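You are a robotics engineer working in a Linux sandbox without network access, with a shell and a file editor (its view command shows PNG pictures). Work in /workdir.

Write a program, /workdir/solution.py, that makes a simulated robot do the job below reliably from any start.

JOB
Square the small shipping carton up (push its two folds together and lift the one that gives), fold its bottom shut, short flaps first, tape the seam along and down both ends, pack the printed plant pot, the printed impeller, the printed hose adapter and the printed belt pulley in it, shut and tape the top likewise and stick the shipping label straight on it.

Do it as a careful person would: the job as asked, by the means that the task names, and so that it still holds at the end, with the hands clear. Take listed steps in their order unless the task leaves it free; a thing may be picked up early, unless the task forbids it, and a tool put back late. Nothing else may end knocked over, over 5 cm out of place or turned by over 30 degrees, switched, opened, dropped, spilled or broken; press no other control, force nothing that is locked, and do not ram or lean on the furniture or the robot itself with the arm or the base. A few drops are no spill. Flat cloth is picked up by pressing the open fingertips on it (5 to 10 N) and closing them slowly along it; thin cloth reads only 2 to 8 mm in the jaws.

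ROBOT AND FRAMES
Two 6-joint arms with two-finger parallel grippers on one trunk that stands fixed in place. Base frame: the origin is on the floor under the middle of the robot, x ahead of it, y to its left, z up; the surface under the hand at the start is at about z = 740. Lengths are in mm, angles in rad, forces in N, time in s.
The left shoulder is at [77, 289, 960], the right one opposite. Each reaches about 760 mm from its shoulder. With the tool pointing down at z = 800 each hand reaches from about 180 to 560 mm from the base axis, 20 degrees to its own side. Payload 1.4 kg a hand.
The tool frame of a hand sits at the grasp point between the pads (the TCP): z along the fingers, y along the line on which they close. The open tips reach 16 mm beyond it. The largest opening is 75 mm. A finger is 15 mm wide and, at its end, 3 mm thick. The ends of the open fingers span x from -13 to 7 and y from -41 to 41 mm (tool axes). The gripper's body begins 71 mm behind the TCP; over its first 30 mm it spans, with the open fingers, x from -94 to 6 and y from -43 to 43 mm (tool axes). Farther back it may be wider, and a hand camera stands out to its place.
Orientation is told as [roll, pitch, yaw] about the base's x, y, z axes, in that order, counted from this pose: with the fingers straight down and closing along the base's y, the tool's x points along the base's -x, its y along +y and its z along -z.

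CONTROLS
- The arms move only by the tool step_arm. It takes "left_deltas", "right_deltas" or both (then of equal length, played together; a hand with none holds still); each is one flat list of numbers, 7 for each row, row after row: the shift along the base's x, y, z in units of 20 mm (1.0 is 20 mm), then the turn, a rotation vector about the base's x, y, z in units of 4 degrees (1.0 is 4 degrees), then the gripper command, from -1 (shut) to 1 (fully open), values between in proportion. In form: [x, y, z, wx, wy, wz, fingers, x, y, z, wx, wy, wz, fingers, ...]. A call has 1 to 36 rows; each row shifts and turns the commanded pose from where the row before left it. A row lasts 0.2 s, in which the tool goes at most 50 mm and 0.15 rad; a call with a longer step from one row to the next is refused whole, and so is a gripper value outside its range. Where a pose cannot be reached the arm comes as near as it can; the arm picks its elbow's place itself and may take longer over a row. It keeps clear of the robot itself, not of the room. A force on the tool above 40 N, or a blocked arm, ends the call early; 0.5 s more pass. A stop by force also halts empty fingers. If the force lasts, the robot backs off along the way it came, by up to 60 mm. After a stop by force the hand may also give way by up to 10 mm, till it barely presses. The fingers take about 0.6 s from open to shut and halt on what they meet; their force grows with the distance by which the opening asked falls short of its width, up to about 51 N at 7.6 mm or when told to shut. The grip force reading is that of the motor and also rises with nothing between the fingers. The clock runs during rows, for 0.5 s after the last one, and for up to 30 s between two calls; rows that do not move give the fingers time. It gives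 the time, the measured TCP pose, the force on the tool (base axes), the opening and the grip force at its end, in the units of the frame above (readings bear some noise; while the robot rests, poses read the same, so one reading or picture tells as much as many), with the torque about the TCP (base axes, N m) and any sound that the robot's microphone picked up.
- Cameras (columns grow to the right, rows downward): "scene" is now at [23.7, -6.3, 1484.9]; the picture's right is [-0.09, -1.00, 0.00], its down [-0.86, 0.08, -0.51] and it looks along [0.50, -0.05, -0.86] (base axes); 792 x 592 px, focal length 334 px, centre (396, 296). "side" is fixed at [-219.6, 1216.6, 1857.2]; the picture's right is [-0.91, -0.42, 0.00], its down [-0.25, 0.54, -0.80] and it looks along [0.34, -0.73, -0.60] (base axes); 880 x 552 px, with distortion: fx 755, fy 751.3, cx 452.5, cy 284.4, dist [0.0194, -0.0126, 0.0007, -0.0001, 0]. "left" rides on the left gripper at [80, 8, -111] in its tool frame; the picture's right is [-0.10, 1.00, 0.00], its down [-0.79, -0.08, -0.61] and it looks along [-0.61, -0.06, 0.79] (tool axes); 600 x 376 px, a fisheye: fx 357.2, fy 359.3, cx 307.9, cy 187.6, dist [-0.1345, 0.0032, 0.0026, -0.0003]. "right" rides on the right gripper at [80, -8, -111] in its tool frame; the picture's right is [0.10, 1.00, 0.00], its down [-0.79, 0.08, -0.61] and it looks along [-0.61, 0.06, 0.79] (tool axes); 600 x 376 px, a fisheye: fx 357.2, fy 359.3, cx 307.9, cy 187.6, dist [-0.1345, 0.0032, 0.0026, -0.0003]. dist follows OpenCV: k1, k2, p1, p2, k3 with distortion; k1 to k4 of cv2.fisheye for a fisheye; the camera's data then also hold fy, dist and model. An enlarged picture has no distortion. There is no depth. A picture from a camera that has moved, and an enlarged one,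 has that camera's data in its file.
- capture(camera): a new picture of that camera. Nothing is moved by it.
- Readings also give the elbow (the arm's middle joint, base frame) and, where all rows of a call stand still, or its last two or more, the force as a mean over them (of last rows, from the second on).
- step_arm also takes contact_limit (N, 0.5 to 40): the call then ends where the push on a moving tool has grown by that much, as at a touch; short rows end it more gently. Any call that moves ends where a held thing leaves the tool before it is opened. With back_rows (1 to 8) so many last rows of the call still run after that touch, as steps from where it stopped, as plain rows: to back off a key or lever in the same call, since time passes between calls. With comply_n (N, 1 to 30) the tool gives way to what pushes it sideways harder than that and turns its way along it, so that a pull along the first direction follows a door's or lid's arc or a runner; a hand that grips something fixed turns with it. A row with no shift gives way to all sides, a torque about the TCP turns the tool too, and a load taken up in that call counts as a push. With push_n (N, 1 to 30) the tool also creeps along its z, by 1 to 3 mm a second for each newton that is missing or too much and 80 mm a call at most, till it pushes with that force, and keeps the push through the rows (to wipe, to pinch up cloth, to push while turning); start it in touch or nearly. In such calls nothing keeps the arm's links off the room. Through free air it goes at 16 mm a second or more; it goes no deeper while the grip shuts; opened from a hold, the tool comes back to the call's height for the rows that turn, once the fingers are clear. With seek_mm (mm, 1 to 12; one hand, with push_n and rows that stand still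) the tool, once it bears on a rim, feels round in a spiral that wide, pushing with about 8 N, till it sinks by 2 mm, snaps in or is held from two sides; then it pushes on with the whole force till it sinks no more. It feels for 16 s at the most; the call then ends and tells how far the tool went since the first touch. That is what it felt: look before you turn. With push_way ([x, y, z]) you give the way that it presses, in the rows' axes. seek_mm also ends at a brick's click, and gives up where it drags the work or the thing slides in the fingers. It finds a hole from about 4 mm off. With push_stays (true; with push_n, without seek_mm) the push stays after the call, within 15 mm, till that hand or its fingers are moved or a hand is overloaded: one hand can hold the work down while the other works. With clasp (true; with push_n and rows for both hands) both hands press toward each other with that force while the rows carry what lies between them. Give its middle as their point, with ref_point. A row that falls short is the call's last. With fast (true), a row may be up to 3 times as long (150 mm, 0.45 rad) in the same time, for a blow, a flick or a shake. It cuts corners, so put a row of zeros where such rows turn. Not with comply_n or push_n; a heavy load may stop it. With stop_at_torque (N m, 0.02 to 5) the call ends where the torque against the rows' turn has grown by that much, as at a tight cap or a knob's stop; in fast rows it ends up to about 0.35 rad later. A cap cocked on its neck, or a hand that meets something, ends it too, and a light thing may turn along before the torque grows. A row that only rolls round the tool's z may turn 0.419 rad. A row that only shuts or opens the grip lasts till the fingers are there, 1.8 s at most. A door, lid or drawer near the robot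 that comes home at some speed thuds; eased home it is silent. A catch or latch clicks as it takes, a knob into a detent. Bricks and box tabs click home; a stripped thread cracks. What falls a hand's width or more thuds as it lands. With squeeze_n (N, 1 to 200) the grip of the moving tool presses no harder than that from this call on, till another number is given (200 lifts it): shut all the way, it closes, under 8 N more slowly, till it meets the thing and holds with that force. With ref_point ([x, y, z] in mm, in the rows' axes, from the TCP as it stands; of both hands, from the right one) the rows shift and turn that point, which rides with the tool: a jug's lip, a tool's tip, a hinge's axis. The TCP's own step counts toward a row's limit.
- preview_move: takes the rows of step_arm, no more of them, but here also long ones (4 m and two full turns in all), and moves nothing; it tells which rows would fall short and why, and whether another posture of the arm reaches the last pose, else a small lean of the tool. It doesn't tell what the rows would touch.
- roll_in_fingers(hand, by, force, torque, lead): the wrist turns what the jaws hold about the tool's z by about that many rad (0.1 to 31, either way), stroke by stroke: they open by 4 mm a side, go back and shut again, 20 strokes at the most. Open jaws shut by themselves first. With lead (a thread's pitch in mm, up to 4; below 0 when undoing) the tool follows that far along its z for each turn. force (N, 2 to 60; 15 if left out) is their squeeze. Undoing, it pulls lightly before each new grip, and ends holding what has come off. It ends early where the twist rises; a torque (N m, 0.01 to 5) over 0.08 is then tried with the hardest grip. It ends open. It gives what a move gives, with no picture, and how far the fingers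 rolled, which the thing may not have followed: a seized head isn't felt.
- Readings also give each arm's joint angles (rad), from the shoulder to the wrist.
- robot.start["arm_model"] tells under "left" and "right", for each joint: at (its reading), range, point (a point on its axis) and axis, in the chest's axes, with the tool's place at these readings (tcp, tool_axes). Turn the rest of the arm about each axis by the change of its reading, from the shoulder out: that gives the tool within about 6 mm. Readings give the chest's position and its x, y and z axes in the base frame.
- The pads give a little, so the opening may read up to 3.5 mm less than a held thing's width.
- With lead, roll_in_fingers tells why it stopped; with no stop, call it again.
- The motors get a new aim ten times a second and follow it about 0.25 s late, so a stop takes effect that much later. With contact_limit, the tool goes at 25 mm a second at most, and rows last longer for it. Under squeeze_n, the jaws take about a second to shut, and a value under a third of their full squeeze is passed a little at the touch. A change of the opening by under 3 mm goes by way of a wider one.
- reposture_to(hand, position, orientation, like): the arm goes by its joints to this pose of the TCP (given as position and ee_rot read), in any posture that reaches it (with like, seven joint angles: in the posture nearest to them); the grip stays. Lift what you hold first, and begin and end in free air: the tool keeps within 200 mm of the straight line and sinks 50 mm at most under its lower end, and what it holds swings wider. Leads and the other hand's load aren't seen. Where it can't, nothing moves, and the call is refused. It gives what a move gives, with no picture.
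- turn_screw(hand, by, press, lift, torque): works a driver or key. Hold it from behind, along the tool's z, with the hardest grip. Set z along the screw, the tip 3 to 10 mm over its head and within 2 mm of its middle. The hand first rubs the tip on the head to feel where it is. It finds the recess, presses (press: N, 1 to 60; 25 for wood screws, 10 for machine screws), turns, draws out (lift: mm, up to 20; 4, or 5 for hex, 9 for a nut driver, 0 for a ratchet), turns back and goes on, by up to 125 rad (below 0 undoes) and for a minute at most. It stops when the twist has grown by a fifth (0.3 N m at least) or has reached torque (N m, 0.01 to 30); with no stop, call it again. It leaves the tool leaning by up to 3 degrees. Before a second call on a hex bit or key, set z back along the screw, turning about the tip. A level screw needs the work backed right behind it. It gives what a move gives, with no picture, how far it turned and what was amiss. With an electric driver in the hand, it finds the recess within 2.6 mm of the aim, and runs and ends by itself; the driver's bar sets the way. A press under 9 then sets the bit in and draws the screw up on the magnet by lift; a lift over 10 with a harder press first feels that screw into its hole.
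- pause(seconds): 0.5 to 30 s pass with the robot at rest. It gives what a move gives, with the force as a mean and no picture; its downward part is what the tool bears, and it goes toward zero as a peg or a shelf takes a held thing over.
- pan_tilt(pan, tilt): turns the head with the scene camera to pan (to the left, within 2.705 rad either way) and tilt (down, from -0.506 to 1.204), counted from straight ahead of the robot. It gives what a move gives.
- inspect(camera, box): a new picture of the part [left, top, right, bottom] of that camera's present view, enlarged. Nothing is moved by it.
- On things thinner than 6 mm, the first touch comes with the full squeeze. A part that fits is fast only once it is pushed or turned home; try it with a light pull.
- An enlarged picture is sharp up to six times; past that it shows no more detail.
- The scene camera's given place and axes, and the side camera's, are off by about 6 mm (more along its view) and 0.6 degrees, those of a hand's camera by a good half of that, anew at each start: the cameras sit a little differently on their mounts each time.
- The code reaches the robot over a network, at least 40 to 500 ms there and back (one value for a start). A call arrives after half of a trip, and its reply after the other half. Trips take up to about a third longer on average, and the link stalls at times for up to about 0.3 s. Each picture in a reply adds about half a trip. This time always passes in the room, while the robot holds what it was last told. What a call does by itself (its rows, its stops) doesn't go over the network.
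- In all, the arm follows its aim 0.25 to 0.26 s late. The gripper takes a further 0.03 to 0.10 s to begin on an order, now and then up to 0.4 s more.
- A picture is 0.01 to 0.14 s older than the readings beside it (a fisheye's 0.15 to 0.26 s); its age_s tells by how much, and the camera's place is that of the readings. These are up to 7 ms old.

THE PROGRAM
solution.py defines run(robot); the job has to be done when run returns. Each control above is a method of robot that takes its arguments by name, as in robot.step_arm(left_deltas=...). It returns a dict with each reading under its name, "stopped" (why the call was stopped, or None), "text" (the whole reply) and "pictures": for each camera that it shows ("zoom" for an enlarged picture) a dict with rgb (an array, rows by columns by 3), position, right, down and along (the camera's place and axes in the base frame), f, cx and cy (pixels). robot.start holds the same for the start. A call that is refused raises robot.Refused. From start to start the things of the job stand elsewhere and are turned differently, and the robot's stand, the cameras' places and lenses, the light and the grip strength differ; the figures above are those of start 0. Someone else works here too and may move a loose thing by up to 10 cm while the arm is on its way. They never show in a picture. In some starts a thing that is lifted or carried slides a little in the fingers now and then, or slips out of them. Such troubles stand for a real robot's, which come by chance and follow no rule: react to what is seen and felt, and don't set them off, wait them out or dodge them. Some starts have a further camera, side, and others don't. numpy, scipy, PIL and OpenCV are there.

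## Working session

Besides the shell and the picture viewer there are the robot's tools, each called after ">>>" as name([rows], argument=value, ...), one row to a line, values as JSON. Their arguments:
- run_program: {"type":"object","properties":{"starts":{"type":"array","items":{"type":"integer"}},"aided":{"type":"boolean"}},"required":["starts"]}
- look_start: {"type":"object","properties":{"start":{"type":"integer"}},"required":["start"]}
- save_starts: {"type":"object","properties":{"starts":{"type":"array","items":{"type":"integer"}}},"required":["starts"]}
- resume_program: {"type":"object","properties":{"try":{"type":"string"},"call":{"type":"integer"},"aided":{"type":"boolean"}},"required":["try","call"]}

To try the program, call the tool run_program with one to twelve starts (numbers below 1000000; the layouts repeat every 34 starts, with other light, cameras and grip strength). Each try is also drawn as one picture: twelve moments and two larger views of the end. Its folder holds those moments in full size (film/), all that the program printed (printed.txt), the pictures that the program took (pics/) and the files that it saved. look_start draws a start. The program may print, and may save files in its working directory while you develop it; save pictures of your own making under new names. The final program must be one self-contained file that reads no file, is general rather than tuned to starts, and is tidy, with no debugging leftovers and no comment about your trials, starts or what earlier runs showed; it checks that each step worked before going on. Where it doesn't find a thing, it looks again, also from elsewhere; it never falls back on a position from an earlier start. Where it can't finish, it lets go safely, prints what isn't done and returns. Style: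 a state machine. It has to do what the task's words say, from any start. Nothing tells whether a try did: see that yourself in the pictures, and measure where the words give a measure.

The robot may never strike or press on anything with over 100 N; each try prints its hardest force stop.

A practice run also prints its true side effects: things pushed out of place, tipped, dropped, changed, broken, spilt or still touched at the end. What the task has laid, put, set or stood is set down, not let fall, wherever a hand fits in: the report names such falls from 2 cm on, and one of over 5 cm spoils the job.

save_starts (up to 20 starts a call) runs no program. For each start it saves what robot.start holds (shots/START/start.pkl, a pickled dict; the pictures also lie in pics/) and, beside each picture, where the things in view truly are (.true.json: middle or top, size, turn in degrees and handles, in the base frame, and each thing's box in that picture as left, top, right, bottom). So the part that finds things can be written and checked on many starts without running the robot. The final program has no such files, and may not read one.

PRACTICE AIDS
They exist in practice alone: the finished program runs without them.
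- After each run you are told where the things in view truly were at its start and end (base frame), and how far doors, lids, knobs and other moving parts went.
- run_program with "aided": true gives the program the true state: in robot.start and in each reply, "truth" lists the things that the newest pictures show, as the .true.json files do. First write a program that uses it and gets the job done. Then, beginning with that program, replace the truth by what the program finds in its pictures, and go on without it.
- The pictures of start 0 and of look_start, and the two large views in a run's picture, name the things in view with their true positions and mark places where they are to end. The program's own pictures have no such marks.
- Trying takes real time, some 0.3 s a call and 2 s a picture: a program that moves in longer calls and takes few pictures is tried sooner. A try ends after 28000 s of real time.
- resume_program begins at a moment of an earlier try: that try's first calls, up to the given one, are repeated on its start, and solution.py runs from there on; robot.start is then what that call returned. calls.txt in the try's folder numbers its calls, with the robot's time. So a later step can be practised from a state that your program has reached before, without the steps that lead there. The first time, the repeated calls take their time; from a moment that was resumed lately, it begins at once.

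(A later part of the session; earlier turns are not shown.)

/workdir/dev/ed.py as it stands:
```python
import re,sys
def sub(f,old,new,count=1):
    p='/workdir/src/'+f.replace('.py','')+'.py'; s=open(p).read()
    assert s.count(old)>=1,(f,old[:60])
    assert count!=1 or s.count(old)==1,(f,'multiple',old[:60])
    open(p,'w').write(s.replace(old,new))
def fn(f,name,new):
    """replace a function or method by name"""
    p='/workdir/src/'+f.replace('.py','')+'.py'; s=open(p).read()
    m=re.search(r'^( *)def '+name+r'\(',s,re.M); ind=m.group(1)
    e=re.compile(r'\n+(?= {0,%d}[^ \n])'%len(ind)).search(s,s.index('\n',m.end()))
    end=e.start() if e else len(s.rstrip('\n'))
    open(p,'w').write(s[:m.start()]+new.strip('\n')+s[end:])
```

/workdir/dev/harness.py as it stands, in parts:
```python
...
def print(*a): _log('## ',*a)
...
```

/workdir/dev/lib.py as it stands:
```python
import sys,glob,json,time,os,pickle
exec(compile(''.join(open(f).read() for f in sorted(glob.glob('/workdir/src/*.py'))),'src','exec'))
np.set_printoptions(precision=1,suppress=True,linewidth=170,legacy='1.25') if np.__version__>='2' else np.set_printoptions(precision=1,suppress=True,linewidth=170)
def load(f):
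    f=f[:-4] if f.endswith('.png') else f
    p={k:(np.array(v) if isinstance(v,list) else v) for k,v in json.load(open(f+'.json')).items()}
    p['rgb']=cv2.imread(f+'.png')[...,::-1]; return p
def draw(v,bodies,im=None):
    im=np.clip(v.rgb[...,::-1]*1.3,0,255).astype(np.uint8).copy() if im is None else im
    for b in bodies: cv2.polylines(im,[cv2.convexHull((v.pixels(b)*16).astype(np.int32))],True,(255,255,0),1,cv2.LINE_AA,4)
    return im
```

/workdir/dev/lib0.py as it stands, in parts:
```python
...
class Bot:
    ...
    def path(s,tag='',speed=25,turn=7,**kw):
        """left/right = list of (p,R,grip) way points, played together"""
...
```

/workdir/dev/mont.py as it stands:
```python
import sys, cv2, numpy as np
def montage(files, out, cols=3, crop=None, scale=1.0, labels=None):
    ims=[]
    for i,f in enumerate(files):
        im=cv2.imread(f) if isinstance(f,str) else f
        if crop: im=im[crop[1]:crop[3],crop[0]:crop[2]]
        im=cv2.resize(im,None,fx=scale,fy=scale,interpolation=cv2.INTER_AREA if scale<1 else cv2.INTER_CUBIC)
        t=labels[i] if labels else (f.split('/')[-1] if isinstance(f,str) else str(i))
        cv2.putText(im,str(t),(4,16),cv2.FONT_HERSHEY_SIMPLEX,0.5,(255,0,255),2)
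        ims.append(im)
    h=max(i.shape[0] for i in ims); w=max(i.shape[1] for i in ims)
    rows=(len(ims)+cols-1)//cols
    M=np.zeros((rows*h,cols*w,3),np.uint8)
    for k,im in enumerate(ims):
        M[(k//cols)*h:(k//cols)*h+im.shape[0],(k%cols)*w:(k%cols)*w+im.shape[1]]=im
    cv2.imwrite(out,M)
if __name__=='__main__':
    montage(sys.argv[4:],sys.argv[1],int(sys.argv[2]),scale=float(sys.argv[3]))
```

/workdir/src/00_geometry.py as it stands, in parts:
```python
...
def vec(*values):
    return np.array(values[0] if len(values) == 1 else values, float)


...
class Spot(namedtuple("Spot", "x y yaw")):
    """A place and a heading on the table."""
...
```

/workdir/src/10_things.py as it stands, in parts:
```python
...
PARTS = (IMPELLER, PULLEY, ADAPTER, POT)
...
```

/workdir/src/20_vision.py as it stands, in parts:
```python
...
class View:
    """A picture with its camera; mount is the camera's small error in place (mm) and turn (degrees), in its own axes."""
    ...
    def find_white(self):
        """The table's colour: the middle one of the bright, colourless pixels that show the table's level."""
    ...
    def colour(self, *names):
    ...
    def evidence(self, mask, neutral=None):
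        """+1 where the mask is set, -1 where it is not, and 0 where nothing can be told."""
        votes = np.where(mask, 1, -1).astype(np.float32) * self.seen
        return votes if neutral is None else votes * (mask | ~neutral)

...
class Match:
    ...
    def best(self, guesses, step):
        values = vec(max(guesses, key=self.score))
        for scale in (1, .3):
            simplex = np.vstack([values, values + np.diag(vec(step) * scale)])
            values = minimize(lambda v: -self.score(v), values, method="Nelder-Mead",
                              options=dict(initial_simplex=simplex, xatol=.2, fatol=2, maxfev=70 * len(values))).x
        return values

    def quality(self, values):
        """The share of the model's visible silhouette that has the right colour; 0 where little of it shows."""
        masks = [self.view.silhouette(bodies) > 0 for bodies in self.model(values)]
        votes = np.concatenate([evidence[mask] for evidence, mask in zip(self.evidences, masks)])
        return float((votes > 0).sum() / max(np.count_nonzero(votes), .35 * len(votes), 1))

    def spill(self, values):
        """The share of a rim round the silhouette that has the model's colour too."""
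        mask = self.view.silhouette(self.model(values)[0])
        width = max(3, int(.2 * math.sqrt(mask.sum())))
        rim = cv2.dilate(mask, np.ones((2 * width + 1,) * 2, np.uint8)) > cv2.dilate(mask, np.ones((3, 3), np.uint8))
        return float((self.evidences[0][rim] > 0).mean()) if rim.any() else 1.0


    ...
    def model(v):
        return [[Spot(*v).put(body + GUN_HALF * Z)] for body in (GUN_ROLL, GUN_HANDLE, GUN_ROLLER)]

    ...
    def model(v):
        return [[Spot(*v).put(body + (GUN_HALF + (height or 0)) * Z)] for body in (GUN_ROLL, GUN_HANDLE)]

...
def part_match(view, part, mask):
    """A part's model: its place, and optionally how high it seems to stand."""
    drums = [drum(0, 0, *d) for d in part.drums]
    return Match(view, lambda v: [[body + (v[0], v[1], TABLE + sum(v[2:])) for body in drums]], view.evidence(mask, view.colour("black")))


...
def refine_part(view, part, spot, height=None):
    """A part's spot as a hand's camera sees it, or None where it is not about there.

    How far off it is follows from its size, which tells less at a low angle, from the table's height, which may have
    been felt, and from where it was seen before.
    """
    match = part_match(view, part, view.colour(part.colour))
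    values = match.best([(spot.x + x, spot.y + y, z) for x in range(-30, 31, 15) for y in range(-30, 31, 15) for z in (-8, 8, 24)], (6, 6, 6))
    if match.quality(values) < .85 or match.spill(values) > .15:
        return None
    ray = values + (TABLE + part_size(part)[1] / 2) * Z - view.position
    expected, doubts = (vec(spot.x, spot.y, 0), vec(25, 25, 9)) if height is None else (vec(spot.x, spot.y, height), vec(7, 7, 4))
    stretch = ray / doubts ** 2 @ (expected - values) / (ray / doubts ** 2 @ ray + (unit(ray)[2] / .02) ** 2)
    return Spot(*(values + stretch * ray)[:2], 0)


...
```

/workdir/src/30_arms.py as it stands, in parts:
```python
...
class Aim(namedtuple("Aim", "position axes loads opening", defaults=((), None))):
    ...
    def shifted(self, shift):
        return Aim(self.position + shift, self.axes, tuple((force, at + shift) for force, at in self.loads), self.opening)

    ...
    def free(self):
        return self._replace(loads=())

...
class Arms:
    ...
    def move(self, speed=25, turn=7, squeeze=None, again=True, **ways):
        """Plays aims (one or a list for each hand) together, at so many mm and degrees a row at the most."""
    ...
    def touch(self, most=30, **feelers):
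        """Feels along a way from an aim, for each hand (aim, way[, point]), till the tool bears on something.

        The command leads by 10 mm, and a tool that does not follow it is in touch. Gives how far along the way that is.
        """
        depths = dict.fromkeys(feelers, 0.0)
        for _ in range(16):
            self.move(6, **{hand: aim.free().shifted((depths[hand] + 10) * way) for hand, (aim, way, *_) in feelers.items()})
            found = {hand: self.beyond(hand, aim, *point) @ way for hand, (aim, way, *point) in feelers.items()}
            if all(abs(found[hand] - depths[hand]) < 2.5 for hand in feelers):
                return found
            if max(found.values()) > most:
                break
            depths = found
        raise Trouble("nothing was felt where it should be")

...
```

```bash
cd /workdir && sed -n 1,238p src/20_vision.py; cat dev/pic.py; ls runs/118_start2/pics | head -8; ls runs/118_start2/pics | wc -l
```

```text
# ---------------------------------------------------------------- pictures

# Colours after white balance: hue from, hue to, saturation from, to, brightness from, to (the table's is 1).
COLOURS = {"purple": (245, 295, .3, 1, .08, 2), "red": (345, 12, .42, 1, .12, 2), "green": (95, 160, .3, 1, .08, 2),
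           "yellow": (38, 58, .5, 1, .2, 2), "orange": (18, 37, .56, 1, .15, 2), "brown": (18, 44, .2, .56, .12, 1.6),
           "card": (18, 44, .2, 1, .1, 1.8), "pink": (345, 18, .15, .42, .12, 2),
           "black": (0, 360, 0, 1, 0, .22), "slate": (0, 360, 0, .3, 0, .55),
           "grey": (0, 360, 0, .14, .42, 2), "paper": (0, 360, 0, .17, .6, 2),
           "tan": (18, 52, .1, 1, .1, 1.8), "navy": (195, 255, .1, .55, .08, .8)}


class View:
    """A picture with its camera; mount is the camera's small error in place (mm) and turn (degrees), in its own axes."""

    def __init__(self, picture, mount=np.zeros(6), white=None):
        given = np.column_stack([picture[k] for k in ("right", "down", "along")])
        self.position = vec(picture["position"]) + given @ mount[:3]
        self.axes = given @ Rotation.from_rotvec(np.radians(mount[3:])).as_matrix()
        self.focal = vec(picture["f"], picture.get("fy", picture["f"]))
        self.centre = vec(picture["cx"], picture["cy"]) - .5
        self.rgb = np.asarray(picture["rgb"], np.float32)
        self.size = self.rgb.shape[:2]
        self.white = white
        self.seen = np.ones(self.size, np.uint8)
        self.hsv = None

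    def pixels(self, points):
        local = (points - self.position) @ self.axes
        return self.centre + self.focal * local[..., :2] / np.maximum(local[..., 2:], 1)

    def on_level(self, pixels, z):
        slopes = (np.asarray(pixels, float) - self.centre) / self.focal
        rays = slopes @ self.axes[:, :2].T + self.axes[:, 2]
        return self.position + rays * (z - self.position[2]) / rays[..., 2:]

    def sample(self, image, points):
        """The image's values where the points (rows by columns by 3) show; NaN outside of it."""
        at = self.pixels(points).astype(np.float32)
        return cv2.remap(np.asarray(image, np.float32), at[..., 0], at[..., 1], cv2.INTER_LINEAR, borderValue=(np.nan,) * 3)

    def find_white(self):
        """The table's colour: the middle one of the bright, colourless pixels that show the table's level."""
        grid = np.stack(np.meshgrid(np.arange(200., 750, 8), np.arange(-450., 450, 8), [TABLE]), -1)[:, :, 0]
        colours = self.sample(self.rgb, grid).reshape(-1, 3)
        colours = colours[np.isfinite(colours).all(1)]
        plain = colours[colours.min(1) > .72 * colours.max(1)]
        if len(plain) < 20:
            return np.full(3, 140, np.float32)
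        return np.median(plain[plain.sum(1) > .6 * np.percentile(plain.sum(1), 85)], 0)

    def colour(self, *names):
        if self.hsv is None:
            white = self.find_white() if self.white is None else self.white
            self.hsv = cv2.split(cv2.cvtColor(cv2.GaussianBlur(self.rgb, (0, 0), .7) / white, cv2.COLOR_RGB2HSV))
        hue, saturation, value = self.hsv
        mask = np.zeros(self.size, bool)
        for h0, h1, s0, s1, v0, v1 in (COLOURS[name] for name in names):
            mask |= ((hue - h0) % 360 <= (h1 - h0 if h1 > h0 else h1 + 360 - h0)) & (saturation >= s0) & (saturation <= s1) \
                & (value >= v0) & (value <= v1)
        return mask

    def silhouette(self, bodies):
        """The mask of some convex bodies, each given by its points."""
        mask = np.zeros(self.size, np.uint8)
        for body in bodies:
            hull = cv2.convexHull(np.clip(self.pixels(body) * 16, -1e6, 1e6).astype(np.int32))
            cv2.fillConvexPoly(mask, hull, 1, cv2.LINE_8, 4)
        return mask

    def hide(self, bodies):
        self.seen[self.silhouette(bodies) > 0] = 0

    def hide_spheres(self, spheres, grown=10):
        depths = (spheres[:, :3] - self.position) @ self.axes[:, 2]
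        for (u, v), depth, radius in zip(self.pixels(spheres[:, :3]), depths, spheres[:, 3]):
            if depth > 60 and abs(u) + abs(v) < 1e4:
                stretch = math.hypot(1, norm((vec(u, v) - self.centre) / self.focal))
                cv2.circle(self.seen, (int(u), int(v)), int((radius + grown) * stretch * self.focal[0] / depth), 0, -1)

    def evidence(self, mask, neutral=None):
        """+1 where the mask is set, -1 where it is not, and 0 where nothing can be told."""
        votes = np.where(mask, 1, -1).astype(np.float32) * self.seen
        return votes if neutral is None else votes * (mask | ~neutral)

    def blobs(self, mask, z, least_area):
        """The middles of the mask's patches on a level, largest first."""
        _, _, stats, middles = cv2.connectedComponentsWithStats((mask & (self.seen > 0)).astype(np.uint8))
        found = []
        for area, middle in sorted(zip(stats[1:, 4], map(tuple, middles[1:])), reverse=True)[:30]:
            point = self.on_level(middle, z)
            if area * (norm(point - self.position) / self.focal[0]) ** 2 > least_area:
                found.append(point)
        return found


class Match:
    """Fits a model to a picture. The model gives, for its parameters, a list of convex bodies for each evidence."""

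    def __init__(self, view, model, *evidences):
        self.view, self.model, self.evidences = view, model, evidences

    def score(self, values):
        return sum(cv2.mean(evidence, mask)[0] * cv2.countNonZero(mask)
                   for evidence, mask in zip(self.evidences, map(self.view.silhouette, self.model(values))))

    def best(self, guesses, step):
        values = vec(max(guesses, key=self.score))
        for scale in (1, .3):
            simplex = np.vstack([values, values + np.diag(vec(step) * scale)])
            values = minimize(lambda v: -self.score(v), values, method="Nelder-Mead",
                              options=dict(initial_simplex=simplex, xatol=.2, fatol=2, maxfev=70 * len(values))).x
        return values

    def quality(self, values):
        """The share of the model's visible silhouette that has the right colour; 0 where little of it shows."""
        masks = [self.view.silhouette(bodies) > 0 for bodies in self.model(values)]
        votes = np.concatenate([evidence[mask] for evidence, mask in zip(self.evidences, masks)])
        return float((votes > 0).sum() / max(np.count_nonzero(votes), .35 * len(votes), 1))

    def spill(self, values):
        """The share of a rim round the silhouette that has the model's colour too."""
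        mask = self.view.silhouette(self.model(values)[0])
        width = max(3, int(.2 * math.sqrt(mask.sum())))
        rim = cv2.dilate(mask, np.ones((2 * width + 1,) * 2, np.uint8)) > cv2.dilate(mask, np.ones((3, 3), np.uint8))
        return float((self.evidences[0][rim] > 0).mean()) if rim.any() else 1.0


def find_mount(pictures):
    """The head camera's error, from where the edges of the robot's own dark plate show."""
    rim = [(PLATE_FRONT, PLATE_SIDE, PLATE_TOP), (PLATE_FRONT, -PLATE_SIDE, PLATE_TOP),
           (PLATE_BACK, -PLATE_SIDE, PLATE_TOP), (PLATE_BACK, PLATE_SIDE, PLATE_TOP)]
    points = np.vstack([np.linspace(a, b, 34)[1:-1] for a, b in zip(rim, rim[1:] + rim[:1])])
    outward = np.repeat([X, -Y, -X, Y], 32, 0)
    cameras = [{**picture, "rgb": np.zeros((1, 1, 3))} for picture in pictures]
    mount = np.zeros(6)
    for reach, noise in ((28, 4), (10, 1.5), (5, .8)):
        edges = []
        for picture in pictures:
            view = View(picture, mount)
            lines = points[:, None] + np.arange(-reach - 4, reach + 4.1, .5)[:, None] * outward[:, None]
            red = cv2.GaussianBlur(view.sample(view.rgb[..., 0], lines), (9, 1), 1.5)
            brighter = np.nan_to_num((red[:, 8:] - red[:, :-8]) / (red[:, :-8] + 25)) > .3
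            good = np.isfinite(red).all(1) & brighter.any(1)
            at = np.nan_to_num((red[:, 5:-3] - red[:, 3:-5]) * brighter).argmax(1) + 4
            edges.append((good, view.pixels(lines[np.arange(len(at)), at])[good]))

        def misfit(trial):
            gaps = [((View(camera, trial).on_level(pixels, PLATE_TOP) - points[good]) * outward[good]).sum(1)
                    for camera, (good, pixels) in zip(cameras, edges)]
            return np.concatenate(gaps + [trial / vec(4, 4, 8, .4, .4, .4)])

        mount = least_squares(misfit, mount, loss="cauchy", f_scale=noise).x
    return mount


def find_bench(view):
    """The spot where the yellow line meets the table's front edge, with x along the line."""
    grid = np.stack(np.meshgrid(np.arange(150., 1150, 2), np.arange(-700., 900, 2), [TABLE]), -1)[:, :, 0]
    yellow = (np.nan_to_num(view.sample(view.colour("yellow"), grid)) > .4).astype(np.uint8)
    lines = cv2.HoughLines(yellow, 1, math.pi / 360, 90)
    if lines is None:
        return None
    offset, angle = lines[0, 0]
    rows, columns = np.nonzero(yellow)
    on_line = np.abs(columns * math.cos(angle) + rows * math.sin(angle) - offset) < 7
    dx, dy, x, y = cv2.fitLine(grid[rows[on_line], columns[on_line], :2].astype(np.float32), cv2.DIST_HUBER, 0, .01, .01)[:, 0]
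    line = Spot(float(x), float(y), wrap(azimuth((dx, dy)), 180))
    ahead = np.arange(-700., 0, 1)
    strip = line.put(np.stack(np.meshgrid(ahead, np.arange(-750., 0, 10), [0.]), -1)[:, :, 0])
    grey = np.nan_to_num(view.sample(view.colour("grey"), strip)) > .5
    grey &= strip[..., 0] > view.on_level(view.pixels(vec(PLATE_FRONT, 0, PLATE_TOP)), TABLE)[0]
    first = [ahead[row.argmax()] for row in cv2.erode(grey.astype(np.uint8), np.ones((1, 7), np.uint8)) if row.any()]
    if len(first) < 10:
        return None
    return Spot(*line.at(np.percentile(first, 30) - 6)[:2], line.yaw)


def work_top(bench, height=0):
    """The part of the table on which the job's things stand."""
    return bench.put(corners((3, -1010, 0), (620, 75, height)))


def find_gun(view, bench):
    inside = view.silhouette([work_top(bench)]) > 0
    roll = view.evidence(view.colour("orange", "red") & inside, view.colour("black"))
    handle, roller = view.evidence(view.colour("red") & inside), view.evidence(view.colour("black", "tan"))

    def model(v):
        return [[Spot(*v).put(body + GUN_HALF * Z)] for body in (GUN_ROLL, GUN_HANDLE, GUN_ROLLER)]

    match = Match(view, model, roll, handle, roller)
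    for middle in view.blobs(view.colour("orange") & inside, TABLE + 35, 3000)[:3]:
        guesses = [(*(middle + shift * X - rot(Z, yaw) @ vec(33, 11, 0))[:2], yaw) for yaw in range(-180, 180, 8) for shift in (0, 20)]
        values = match.best(guesses, (8, 8, 4))
        if match.quality(values) > .75:
            return Spot(*values)
    return None


def refine_gun(view, gun, height=None):
    """The gun's spot as a hand's camera sees it, on a table of that height, or None where it is not about there."""
    def model(v):
        return [[Spot(*v).put(body + (GUN_HALF + (height or 0)) * Z)] for body in (GUN_ROLL, GUN_HANDLE)]

    hand = view.colour("black", "slate")
    match = Match(view, model, view.evidence(view.colour("card"), hand | view.colour("red")), view.evidence(view.colour("red"), hand))
    values = match.best([(gun.x + x, gun.y + y, gun.yaw) for x in (-12, 0, 12) for y in (-12, 0, 12)], (6, 6, 3))
    return Spot(*values) if match.quality(values) > .6 else None


def roller_place(tool, grip):
    return tool.position + tool.axes @ grip.axes.T @ (ROLLER - grip.position)


def refine_grip(view, tool, grip):
    """The grip on the gun that puts its roll, its tape and its roller's black end where they show, but keeps the roller's height."""
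    roller = roller_place(tool, grip)

    def model(v):
        turn = tool.axes @ (rot(Y, v[2]) @ rot(Z, v[3]) @ grip.axes).T
        return [[roller + (v[0], v[1], 0) + (body - ROLLER) @ turn.T for body in bodies] for bodies in ((GUN_ROLL, GUN_TAPE), (ROLLER_END,))]

    view.seen[:] = 1
    match = Match(view, model, view.evidence(view.colour("orange", "red"), view.colour("black", "slate", "brown", "pink")),
                  10 * view.evidence(view.colour("black")))
    x, y, lean, pitch = match.best([(x, y, 0, 0) for x in range(-30, 31, 6) for y in range(-25, 26, 5)], (4, 4, 3, 3))
    if match.quality((x, y, lean, pitch)) < .8:
        return grip
    turned = rot(Y, .7 * lean) @ grip.axes
    return Aim(ROLLER - turned @ tool.axes.T @ (roller + (x, y, 0) - tool.position), turned)


def part_match(view, part, mask):
    """A part's model: its place, and optionally how high it seems to stand."""
    drums = [drum(0, 0, *d) for d in part.drums]
    return Match(view, lambda v: [[body + (v[0], v[1], TABLE + sum(v[2:])) for body in drums]], view.evidence(mask, view.colour("black")))


# pic.py run call -> name of the picture taken by that call (or the next one)
import sys,glob,os,re
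def pic(run,call):
    d=glob.glob('/workdir/runs/%s*'%run)[0]; L=[l.split() for l in open(d+'/calls.txt')]
    looks=[int(l[0]) for l in L if l[-1] in('inspect','capture','pan_tilt')]
    P=sorted((f for f in glob.glob(d+'/pics/*.png') if not os.path.basename(f).startswith('000')),key=lambda f:int(os.path.basename(f).split('_')[0]))
    Z=[f for f in P if 'zoom' in f]; I=[int(l[0]) for l in L if l[-1]=='inspect']
    k=next(i for i,c in enumerate(I) if c>=call)
    return Z[k-len(I)] if len(Z)<len(I) else Z[k]
if __name__=='__main__':
    a=sys.argv[1:]; print(*[pic(r,int(c)) for r,c in zip(a[::2],a[1::2])])
000_left.json
000_left.png
000_right.json
000_right.png
000_scene.json
000_scene.png
000_side.json
000_side.png
154
```

```bash
cd /workdir && sed -n '/^class Eyes/,$p' src/20_vision.py; cat > dev/rp.py <<'E'
# rp.py runs... : all refine_part pictures with fit figures; failures -> montage
exec(open('/workdir/dev/lib.py').read())
import re
sys.path.insert(0,'/workdir/dev'); from pic import pic
def cases(runs):
    for d in sorted(sum((glob.glob('/workdir/runs/%s*'%r) for r in runs),[])):
        if not os.path.exists(d+'/log.txt') or open(d+'/log.txt').read(7)=='resumed': continue
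        for l in open(d+'/log.txt'):
            m=re.match(r'\s+> refine_part #(\d+) (.*?) (None|-?\d+,-?\d+,0) from (-?\d+),(-?\d+),0 \| (\S+)',l)
            if m:
                try: f=pic(os.path.basename(d)+'/',int(m[1]))
                except Exception as e: continue
                yield os.path.basename(d),int(m[1]),next(p for p in PARTS if p.name==m[2]),m[3],Spot(float(m[4]),float(m[5]),0),(None if m[6]=='None' else vec(*map(float,m[6].split(',')))),f
if __name__=='__main__':
    ims=[]
    for d,c,part,res,spot,true,f in cases(sys.argv[1:]):
        if res!='None': continue
        p=load(f); v=View(p); w=v.find_white()
        print(d,c,part.name,spot[:2],true,os.path.basename(f),p['rgb'].shape,w)
        ims.append(f)
    print(' '.join(ims))
E
python3 dev/rp.py 118
```

```text
class Eyes:
    """The head's camera, corrected by its mount's error, and the hands' cameras."""

    def __init__(self, robot, arms):
        self.robot, self.arms = robot, arms
        self.mount, self.white, self.camera = np.zeros(6), None, None

    def picture(self, pan, tilt):
        self.arms.note(self.robot.pan_tilt(pan=pan, tilt=tilt))
        picture = self.robot.capture(camera="scene")["pictures"]["scene"]
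        self.camera = View(picture)
        return picture

    def calibrate(self):
        pictures = [self.picture(0, tilt) for tilt in (1.2, 1.05)]
        self.mount = find_mount(pictures)
        self.white = View(pictures[-1], self.mount).find_white()
        return self.view(pictures[-1])

    def view(self, picture):
        view = View(picture, self.mount, self.white)
        for hand in HANDS:
            view.hide_spheres(self.arms.spheres(hand))
        return view

    def overview(self):
        return self.view(self.robot.capture(camera="scene")["pictures"]["scene"])

    def close_up(self, point, half):
        """An enlarged picture that reaches so many mm to either side of a point."""
        rows, columns = self.camera.size
        wide = min(half * self.camera.focal[0] / ((point - self.camera.position) @ self.camera.axes[:, 2]), columns / 2)
        reach = vec(wide, wide * rows / columns)
        middle = np.clip(self.camera.pixels(point), reach, vec(columns, rows) - reach)
        box = [int(v) for v in (*(middle - reach), *(middle + reach))]
        return self.view(self.robot.inspect(camera="scene", box=box)["pictures"]["zoom"])

    def from_hand(self, hand):
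        self.arms.pause(.5)
        view = View(self.robot.inspect(camera=hand, box=[60, 38, 540, 338])["pictures"]["zoom"])
        colours = view.rgb[::4, ::4].reshape(-1, 3)
        plain = colours[(colours.min(1) > .72 * colours.max(1)) & (colours.max(1) > 70)]
        view.white = np.median(plain, 0) if len(plain) > 200 else self.white
        return view
```

```bash
cd /workdir && sed -i "s#os.path.basename(d)+'/',int#os.path.basename(d),int#" dev/rp.py && sed -i "s#d=glob.glob('/workdir/runs/%s\*'%run)\[0\]#d=sorted(glob.glob('/workdir/runs/%s*'%run))[0]#" dev/pic.py && cat >> dev/rp.py <<'E'
def hand_view(f):
    view=View(load(f)); colours = view.rgb[::4, ::4].reshape(-1, 3)
    plain = colours[(colours.min(1) > .72 * colours.max(1)) & (colours.max(1) > 70)]
    view.white = np.median(plain, 0); return view
E
python3 - <<'E'
src=open('/workdir/dev/rp.py').read()
i=src.index("if __name__"); j=src.index("def hand_view")
open('/workdir/dev/rp.py','w').write(src[:i]+src[j:]+'''if __name__=='__main__':
    k=0
    for d,c,part,res,spot,true,f in cases(sys.argv[1:]):
        if res!='None': continue
        v=hand_view(f); mask=v.colour(part.colour)
        match = part_match(v, part, mask)
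        values = match.best([(spot.x + x, spot.y + y, z) for x in range(-30, 31, 15) for y in range(-30, 31, 15) for z in (-8, 8, 24)], (6, 6, 6))
        print(k,d,c,part.name,np.array(spot[:2]),true,values,'q%.2f s%.2f'%(match.quality(values),match.spill(values)),v.white)
        im=draw(v,match.model(values)[0]); cs,_=cv2.findContours(mask.astype(np.uint8),cv2.RETR_LIST,cv2.CHAIN_APPROX_NONE); cv2.drawContours(im,cs,-1,(255,0,255),1)
        cv2.putText(im,'%s %d'%(d,c),(5,25),0,.8,(0,0,255),2); cv2.imwrite('/tmp/rp_%02d.png'%k,im); k+=1
''')
E
rm -f /tmp/rp_*; python3 dev/rp.py 118; python3 dev/mont.py view/a.png 4 0.6 /tmp/rp_*.png
```

```text
0 118_start10 322 impeller [338. 224.] [343. 326. 753.] [ 12444.9 -15660.4   6359.8] q0.00 s0.00 [149. 152. 142.]
1 118_start15 441 plant pot [354. 346.] [332. 335. 764.] [358.5 344.8 -19.8] q0.82 s0.13 [138. 147. 150.]
2 118_start15 471 plant pot [352. 347.] [332. 335. 764.] [359.9 345.2 -20.4] q0.80 s0.13 [132. 142. 145.]
3 118_start15 495 plant pot [353. 346.] [332. 335. 764.] [359.6 345.2 -20.9] q0.82 s0.15 [136. 145. 148.]
4 118_start16 375 hose adapter [ 423. -502.] [ 420. -496.  759.] [ 429.9 -558.2  -36.5] q0.85 s0.20 [124. 129. 123.]
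5 118_start16 393 hose adapter [ 417. -490.] [ 420. -496.  759.] [ 432.8 -570.1  -49.7] q0.86 s0.24 [120. 125. 119.]
6 118_start17 318 impeller [455. 360.] [443. 352. 753.] [486.9 359.  -13.4] q0.87 s0.21 [146. 143. 132.]
7 118_start17 331 impeller [438. 350.] [443. 352. 753.] [502.  374.2 -31.8] q0.86 s0.24 [138. 135. 125.]
8 118_start2 325 belt pulley [ 365. -412.] [ 370. -415.  751.] [ 411.9 -412.8  -62.4] q0.86 s0.25 [113. 115. 110.]
9 118_start2 337 belt pulley [ 365. -412.] [ 370. -415.  751.] [ 415.6 -411.5  -66.1] q0.86 s0.25 [103. 105. 101.]
10 118_start22 431 hose adapter [ 497. -405.] [ 505. -407.  759.] [ 660.5 -376.3 -155. ] q0.87 s0.32 [99. 99. 98.]
11 118_start22 443 hose adapter [ 498. -406.] [ 505. -407.  759.] [ 657.5 -378.2 -157.4] q0.90 s0.32 [100. 100.  99.]
```

View /workdir/view/a.png

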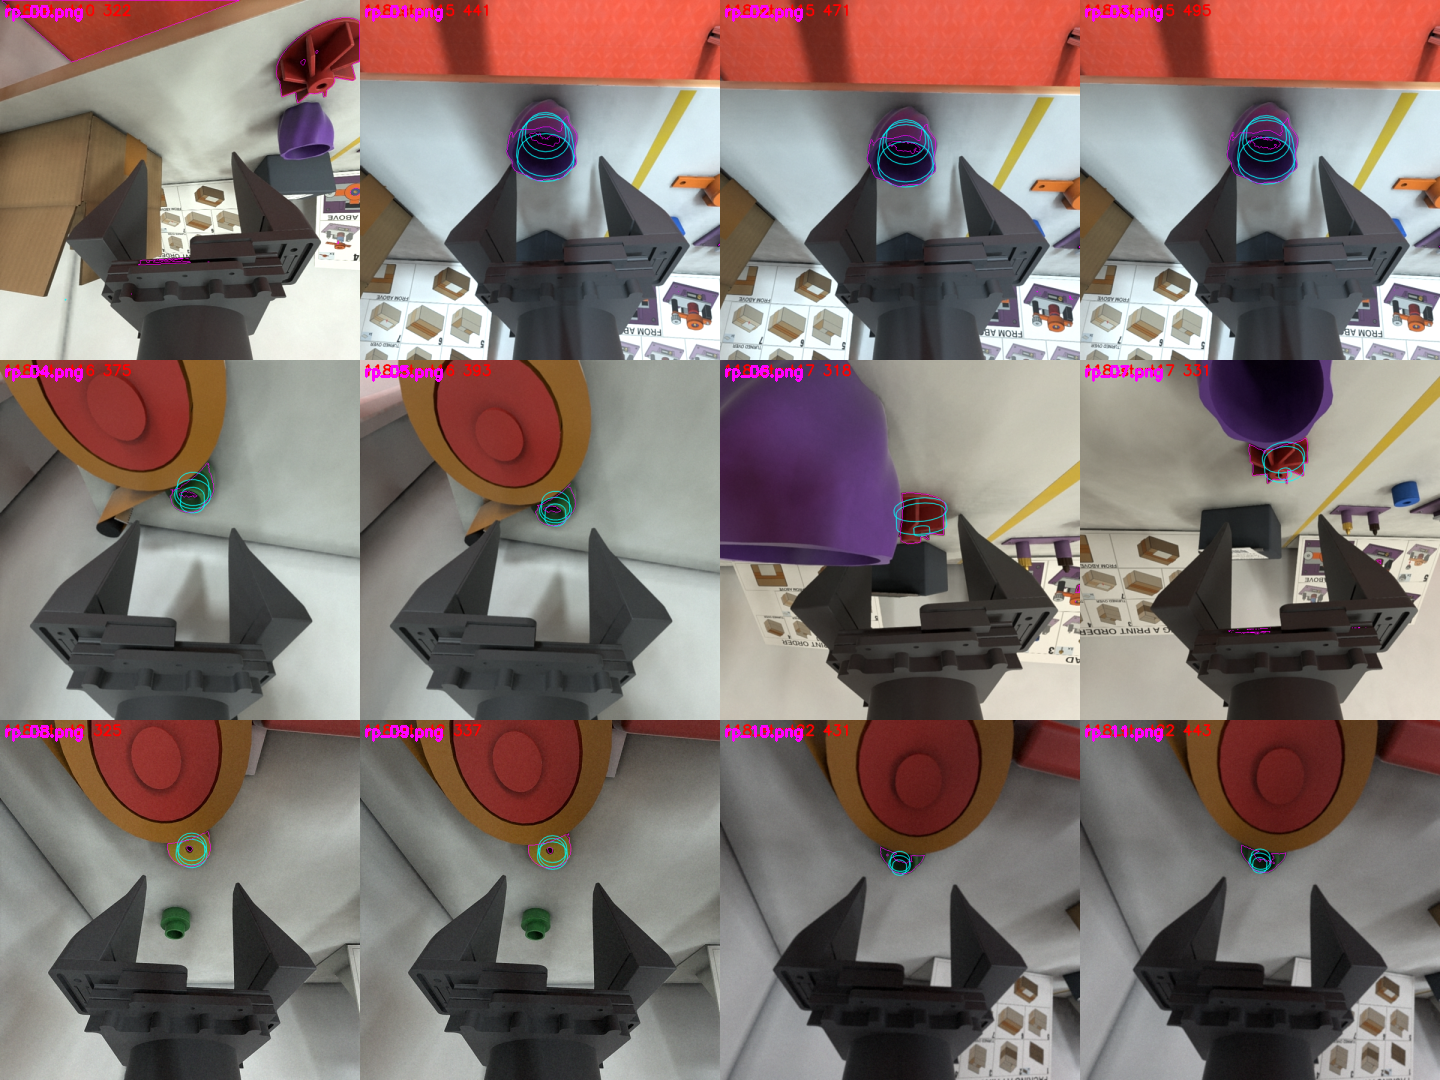

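```bash
cd /workdir && cat > /tmp/e.py <<'E'
import sys; sys.path.insert(0,'/workdir/dev')
from ed import *
sub('20_vision','''def part_match(view, part, mask):''','''def part_match(view, part, mask, *hiding):''')
sub('20_vision','''    """A part's model: its place, and optionally how high it seems to stand."""''','''    """A part's model: its place, and optionally how high it seems to stand. What is black or of some other colours may hide it."""''')
sub('20_vision','''view.evidence(mask, view.colour("black")))


def find_part''','''view.evidence(mask, view.colour("black", *hiding)))


def find_part''')
sub('20_vision','''    match = part_match(view, part, view.colour(part.colour))
''','''    match = part_match(view, part, view.colour(part.colour), "vivid")
''')
sub('20_vision','''"navy": (195, 255, .1, .55, .08, .8)}''','''"navy": (195, 255, .1, .55, .08, .8), "vivid": (0, 360, .28, 1, 0, 2)}''')
E
python3 /tmp/e.py; sed -i 's/part_match(v, part, mask)/part_match(v, part, mask, "vivid")/' dev/rp.py;  rm -f /tmp/rp_*; python3 dev/rp.py 118; python3 dev/mont.py view/a.png 4 0.5 /tmp/rp_*.png; grep -n "40 N" -B6 -A8 runs/118_start16/log.txt | cut -c1-220 | head -40
```

```text
0 118_start10 322 impeller [338. 224.] [343. 326. 753.] [249.7 213.3  18.4] q0.99 s0.13 [149. 152. 142.]
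1 118_start15 441 plant pot [354. 346.] [332. 335. 764.] [344.  342.2  -8.2] q0.98 s0.02 [138. 147. 150.]
2 118_start15 471 plant pot [352. 347.] [332. 335. 764.] [342.9 342.4  -7.1] q0.97 s0.01 [132. 142. 145.]
3 118_start15 495 plant pot [353. 346.] [332. 335. 764.] [343.3 342.3  -7.7] q0.97 s0.01 [136. 145. 148.]
4 118_start16 375 hose adapter [ 423. -502.] [ 420. -496.  759.] [ 421.4 -510.     5.2] q0.97 s0.00 [124. 129. 123.]
5 118_start16 393 hose adapter [ 417. -490.] [ 420. -496.  759.] [ 421.2 -512.2    4. ] q0.97 s0.00 [120. 125. 119.]
6 118_start17 318 impeller [455. 360.] [443. 352. 753.] [446.4 356.1   1.8] q0.97 s0.00 [146. 143. 132.]
7 118_start17 331 impeller [438. 350.] [443. 352. 753.] [444.7 359.6  -1.3] q0.96 s0.01 [138. 135. 125.]
8 118_start2 325 belt pulley [ 365. -412.] [ 370. -415.  751.] [ 367.  -414.9   -1.3] q1.00 s0.00 [113. 115. 110.]
9 118_start2 337 belt pulley [ 365. -412.] [ 370. -415.  751.] [ 366.1 -414.5   -0.5] q1.00 s0.00 [103. 105. 101.]
10 118_start22 431 hose adapter [ 497. -405.] [ 505. -407.  759.] [ 519.2 -409.4   -9.2] q0.93 s0.00 [99. 99. 98.]
11 118_start22 443 hose adapter [ 498. -406.] [ 505. -407.  759.] [ 518.5 -409.4   -8.6] q0.96 s0.00 [100. 100.  99.]
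327-   > fit_carton #301 401,0,90 [ 5.3 -9.7] q0.95 | C 479,3,792 y-90.0 t90 in 402,4,748 lt=-12 rt=-11
328-#302 612s reach_roun:245 tra |l 355,309,810 e5,-1,1 F0,0,2 w74.9
329-   > refine_part #304 impeller 336,308,0 from 339,310,0 | 335,308,753 y-21.0 t0
330-#305 615s reach_roun:258 rea |l 350,309,767 e6,-1,1 F1,-2,6 w74.9
331-#306 616s reach_roun:259 tou |l 349,309,757 e5,-1,1 F0,0,4 w74.9
332-#307 617s reach_roun:259 tou |l 350,309,747 e6,-1,1 F1,1,2 w74.9
333:   ! stopped in row 2 (left hand): the force on the tool passed its limit at 40 N (the readings are from after the stop); the commanded pose is now the measured one
334-#308 618s reach_roun:259 tou |l 349,309,744 e0,0,0 F0,-1,0 w74.9
335:##  pack: the move ended early: stopped in row 2 (left hand): the force on the tool passed its limit at 40 N (the readings are from after the stop); the commanded pose is now the measured one
336-== recover call 308
337-#310 622s draw_back:120 dra |l 341,309,794 e-2,0,-2 F1,0,-2 w74.9
338-#311 626s let_go:101 tra |l 395,300,1217 e1,0,-3 F-1,1,-5 w74.9
339-   > resync left 1,0,-3 -> 1,0,-3 time_s: 627.1 left_position: [379.8, 300.0, 1221.6] left_ee_
340-#313 628s let_go:101 tra |r 394,-300,1219 e0,0,-1 F0,0,-2 w0.0
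341-   > resync right 0,0,-1 -> 0,0,-1 time_s: 629.0 left_position: [379.4, 300.3, 1222.8] left_ee_
342-#315 630s let_go:107 tra |l 395,300,1219 e1,0,-1 F0,-1,-1 w74.9 |r 394,-300,1219 e0,0,-1 F-1,1,-1 w0.0
343-== pack call 316
```

View /workdir/view/a.png

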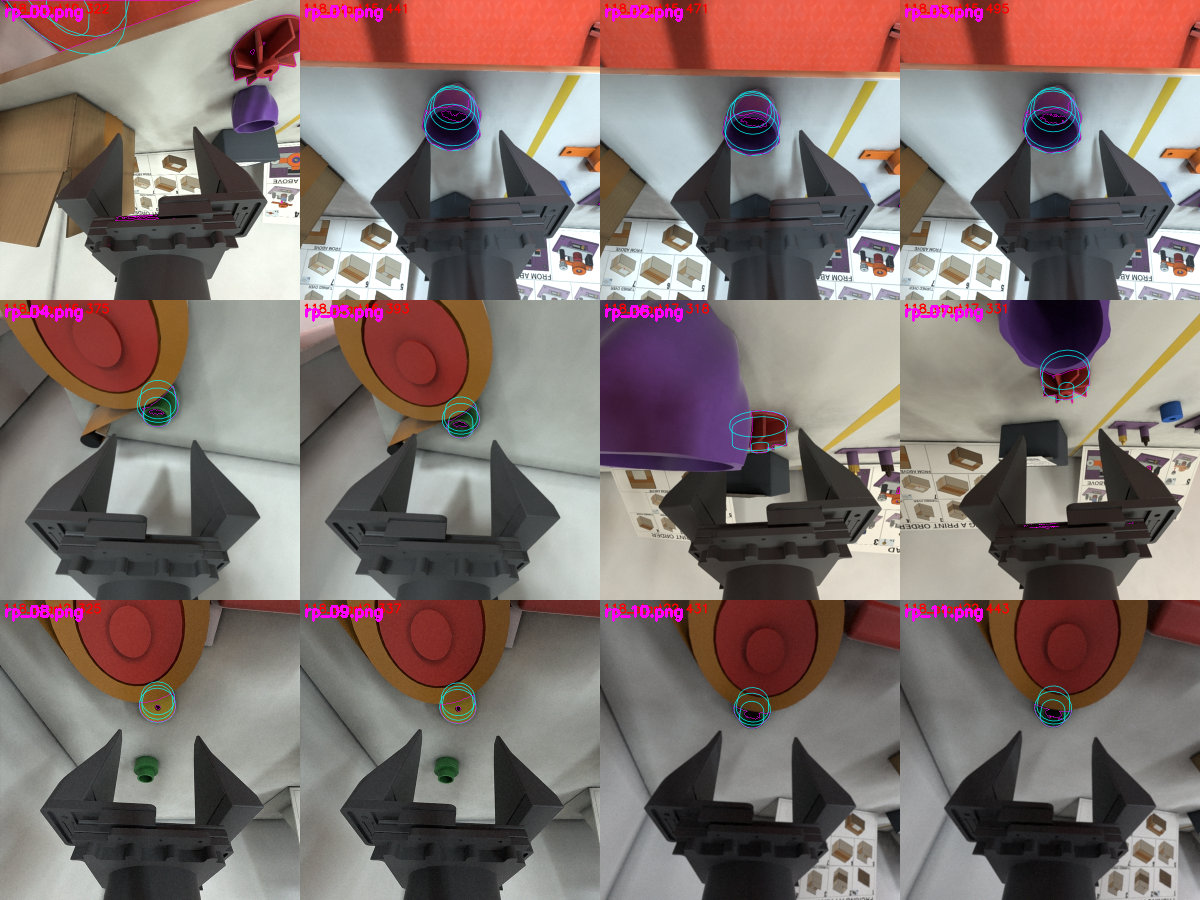

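```bash
cd /workdir && cat > /tmp/e.py <<'E'
import sys; sys.path.insert(0,'/workdir/dev')
from ed import *
sub('20_vision','''    match = part_match(view, part, view.colour(part.colour), "vivid")
''','''    patches = cv2.connectedComponents(view.colour(part.colour).astype(np.uint8))[1]
    match = part_match(view, part, ~np.isin(patches, (0, *patches[0])), "vivid")            # a patch at the upper edge may be the floor
''')
sub('30_arms','''self.move(6, **{hand: aim.free().shifted(''','''self.move(4, **{hand: aim.free().shifted(''')
E
python3 /tmp/e.py; grep -n "out of reach" -B8 -A3 runs/118_start14/log.txt | cut -d- -f2- | cut -c1-200 | head -24; echo; grep -n "out of reach" -B6 -A3 runs/118_start17/log.txt | cut -d- -f2- | cut -c1-200 | head -14; grep "^plan" runs/118_start{14,17,3,11}/log.txt
```

```text
   > refine_part #365 plant pot 424,368,0 from 422,367,0 | 425,374,764 y14.0 t0
#366 743s reach_roun:268 rea |l 425,369,764 e-2,2,0 F-1,1,1 w74.6
#367 744s reach_roun:269 set |l 429,367,765 e1,2,1 F-2,-1,0 w74.6
#368 746s pick:284 fin |l 429,366,764 e2,2,0 F1,1,0 w50.2
#369 748s pick:285 pic |l 426,367,831 e0,0,-3 F-6,-1,-2 w48.6
#370 753s pack:837 tra |l 482,-34,969 e2,4,0 F-8,5,-4 w48.6
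#371 754s pack:838 set |l 480,-38,969 e2,4,0 F3,-2,2 w48.6
   > fit_carton #372 466,-9,90 [] q0.92 | C 544,-10,792 y-90.0 t90 in 467,-9,748 bt=-12 bw=91 fb=90 ft=-9 lt=-14 lw=88 rb=91 rt=-8 rw=88
393:   ! left hand out of reach, approached as far as the arm can: row 9 (row 9: joint 4 at its end (1 is at the shoulder); short by 10.0 mm and 0.052 rad)
#373 757s pack:841 pac |l 480,-31,875 e0,0,0 F2,-2,0 w47.4
395:##  pack: the move ended early: a pose was out of reach
== recover call 373
397:   ! left hand out of reach, approached as far as the arm can: row 7 (row 7: joint 4 at its end (1 is at the shoulder); short by 13.0 mm and 0.017 rad)
#375 761s draw_back:120 dra |l 479,-27,944 e0,0,0 F-1,1,-1 w47.4
#376 763s let_go:101 tra |r 392,-296,1217 e-2,4,-3 F0,2,0 w60.9
   > resync right -2,4,-3 -> 0,0,-2 time_s: 763.8 left_position: [477.8, -20.5, 958.8] left_ee_r
-
#399 796s reach_roun:260 rea |l 421,372,764 e-2,0,-2 F0,0,-3 w75.0
   > refine_part #401 plant pot 420,376,0 from 418,374,0 | 422,381,764 y16.0 t0
#402 798s reach_roun:268 rea |l 421,374,764 e-2,-1,0 F0,-1,0 w75.0
#403 801s pick:284 fin |l 423,374,765 e0,0,0 F-1,-1,0 w50.8
#404 802s pick:285 pic |l 421,373,831 e-2,-1,-3 F0,0,-2 w50.8
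#405 809s pack:837 tra |l 481,-34,970 e0,4,1 F-8,4,-4 w50.8
#406 810s pack:838 set |l 482,-38,969 e1,3,1 F-4,2,-1 w50.8

   > fit_carton #169 447,-88,141 [  7.6 -11.2] q0.96 | C 399,-143,874 y-40.0 t92 in 450,-84,915 bb=-3 bt=0 bw=90 fb=0 lb=103 lt=0 lw=89 rb=103 rw=89
#170 335s fold_long_:615 tra |r 400,-204,974 e0,-2,1 F1,-1,2 w0.0
#171 339s fold_near_:631 fol |l 445,20,962 e-1,-1,2 F0,4,4 w2.8 |r 455,-132,959 e-2,0,-1 F-5,-4,4 w0.0
#172 341s fold_near_:631 fol |l 446,23,961 e0,3,2 F-1,0,5 w2.6 |r 464,-122,919 e-1,1,-2 F-4,-1,8 w0.0
#173 347s fold_long_:619 fol |l 412,-13,934 e-5,8,6 F-6,4,11 w2.8
#175 354s fold_long_:622 fol |l 423,-4,954 e-1,8,7 F-1,-2,1 w2.8
178:   ! left hand out of reach, approached as far as the arm can: row 1 (row 1: the arm can't take that pose from this posture; short by 0.0 mm and 0.052 rad)
#176 356s fold_long_:623 fin |l 423,-4,955 e0,0,0 F0,-1,1 w21.6
180:##  fold_long_flaps: the move ended early: a pose was out of reach
== recover call 176
#178 360s draw_back:120 dra |l 414,-7,1022 e0,-5,-10 F1,2,-5 w21.6
#179 364s draw_back:120 dra |r 461,-130,1037 e-2,0,-1 F-2,0,-2 w0.0
runs/118_start14/log.txt:plan 484,-40,90 438,0,90 476,-60,139 575,-429,45 bench 346,394,0 board 744,82,-9 mount [-1.1 -1.1 13.1  0.3 -1.  -0.1]
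runs/118_start17/log.txt:plan 470,20,90 400,0,90 446,-80,139 530,-417,-107 bench 297,442,0 board 730,3,3 mount [ 2.8 -0.7 -2.1 -0.   0.1  0.6]
runs/118_start3/log.txt:plan 484,0,90 438,20,90 476,-60,139 542,-450,-100 bench 346,393,0 board 709,-58,5 mount [-1.   3.9  8.2 -0.7 -0.5  0.7]
runs/118_start11/log.txt:plan 454,-60,90 400,0,90 446,-80,139 464,-507,-130 bench 248,392,0 board 687,-63,1 mount [ 0.2  4.5 -1.4 -0.4  0.8 -0.3]
```

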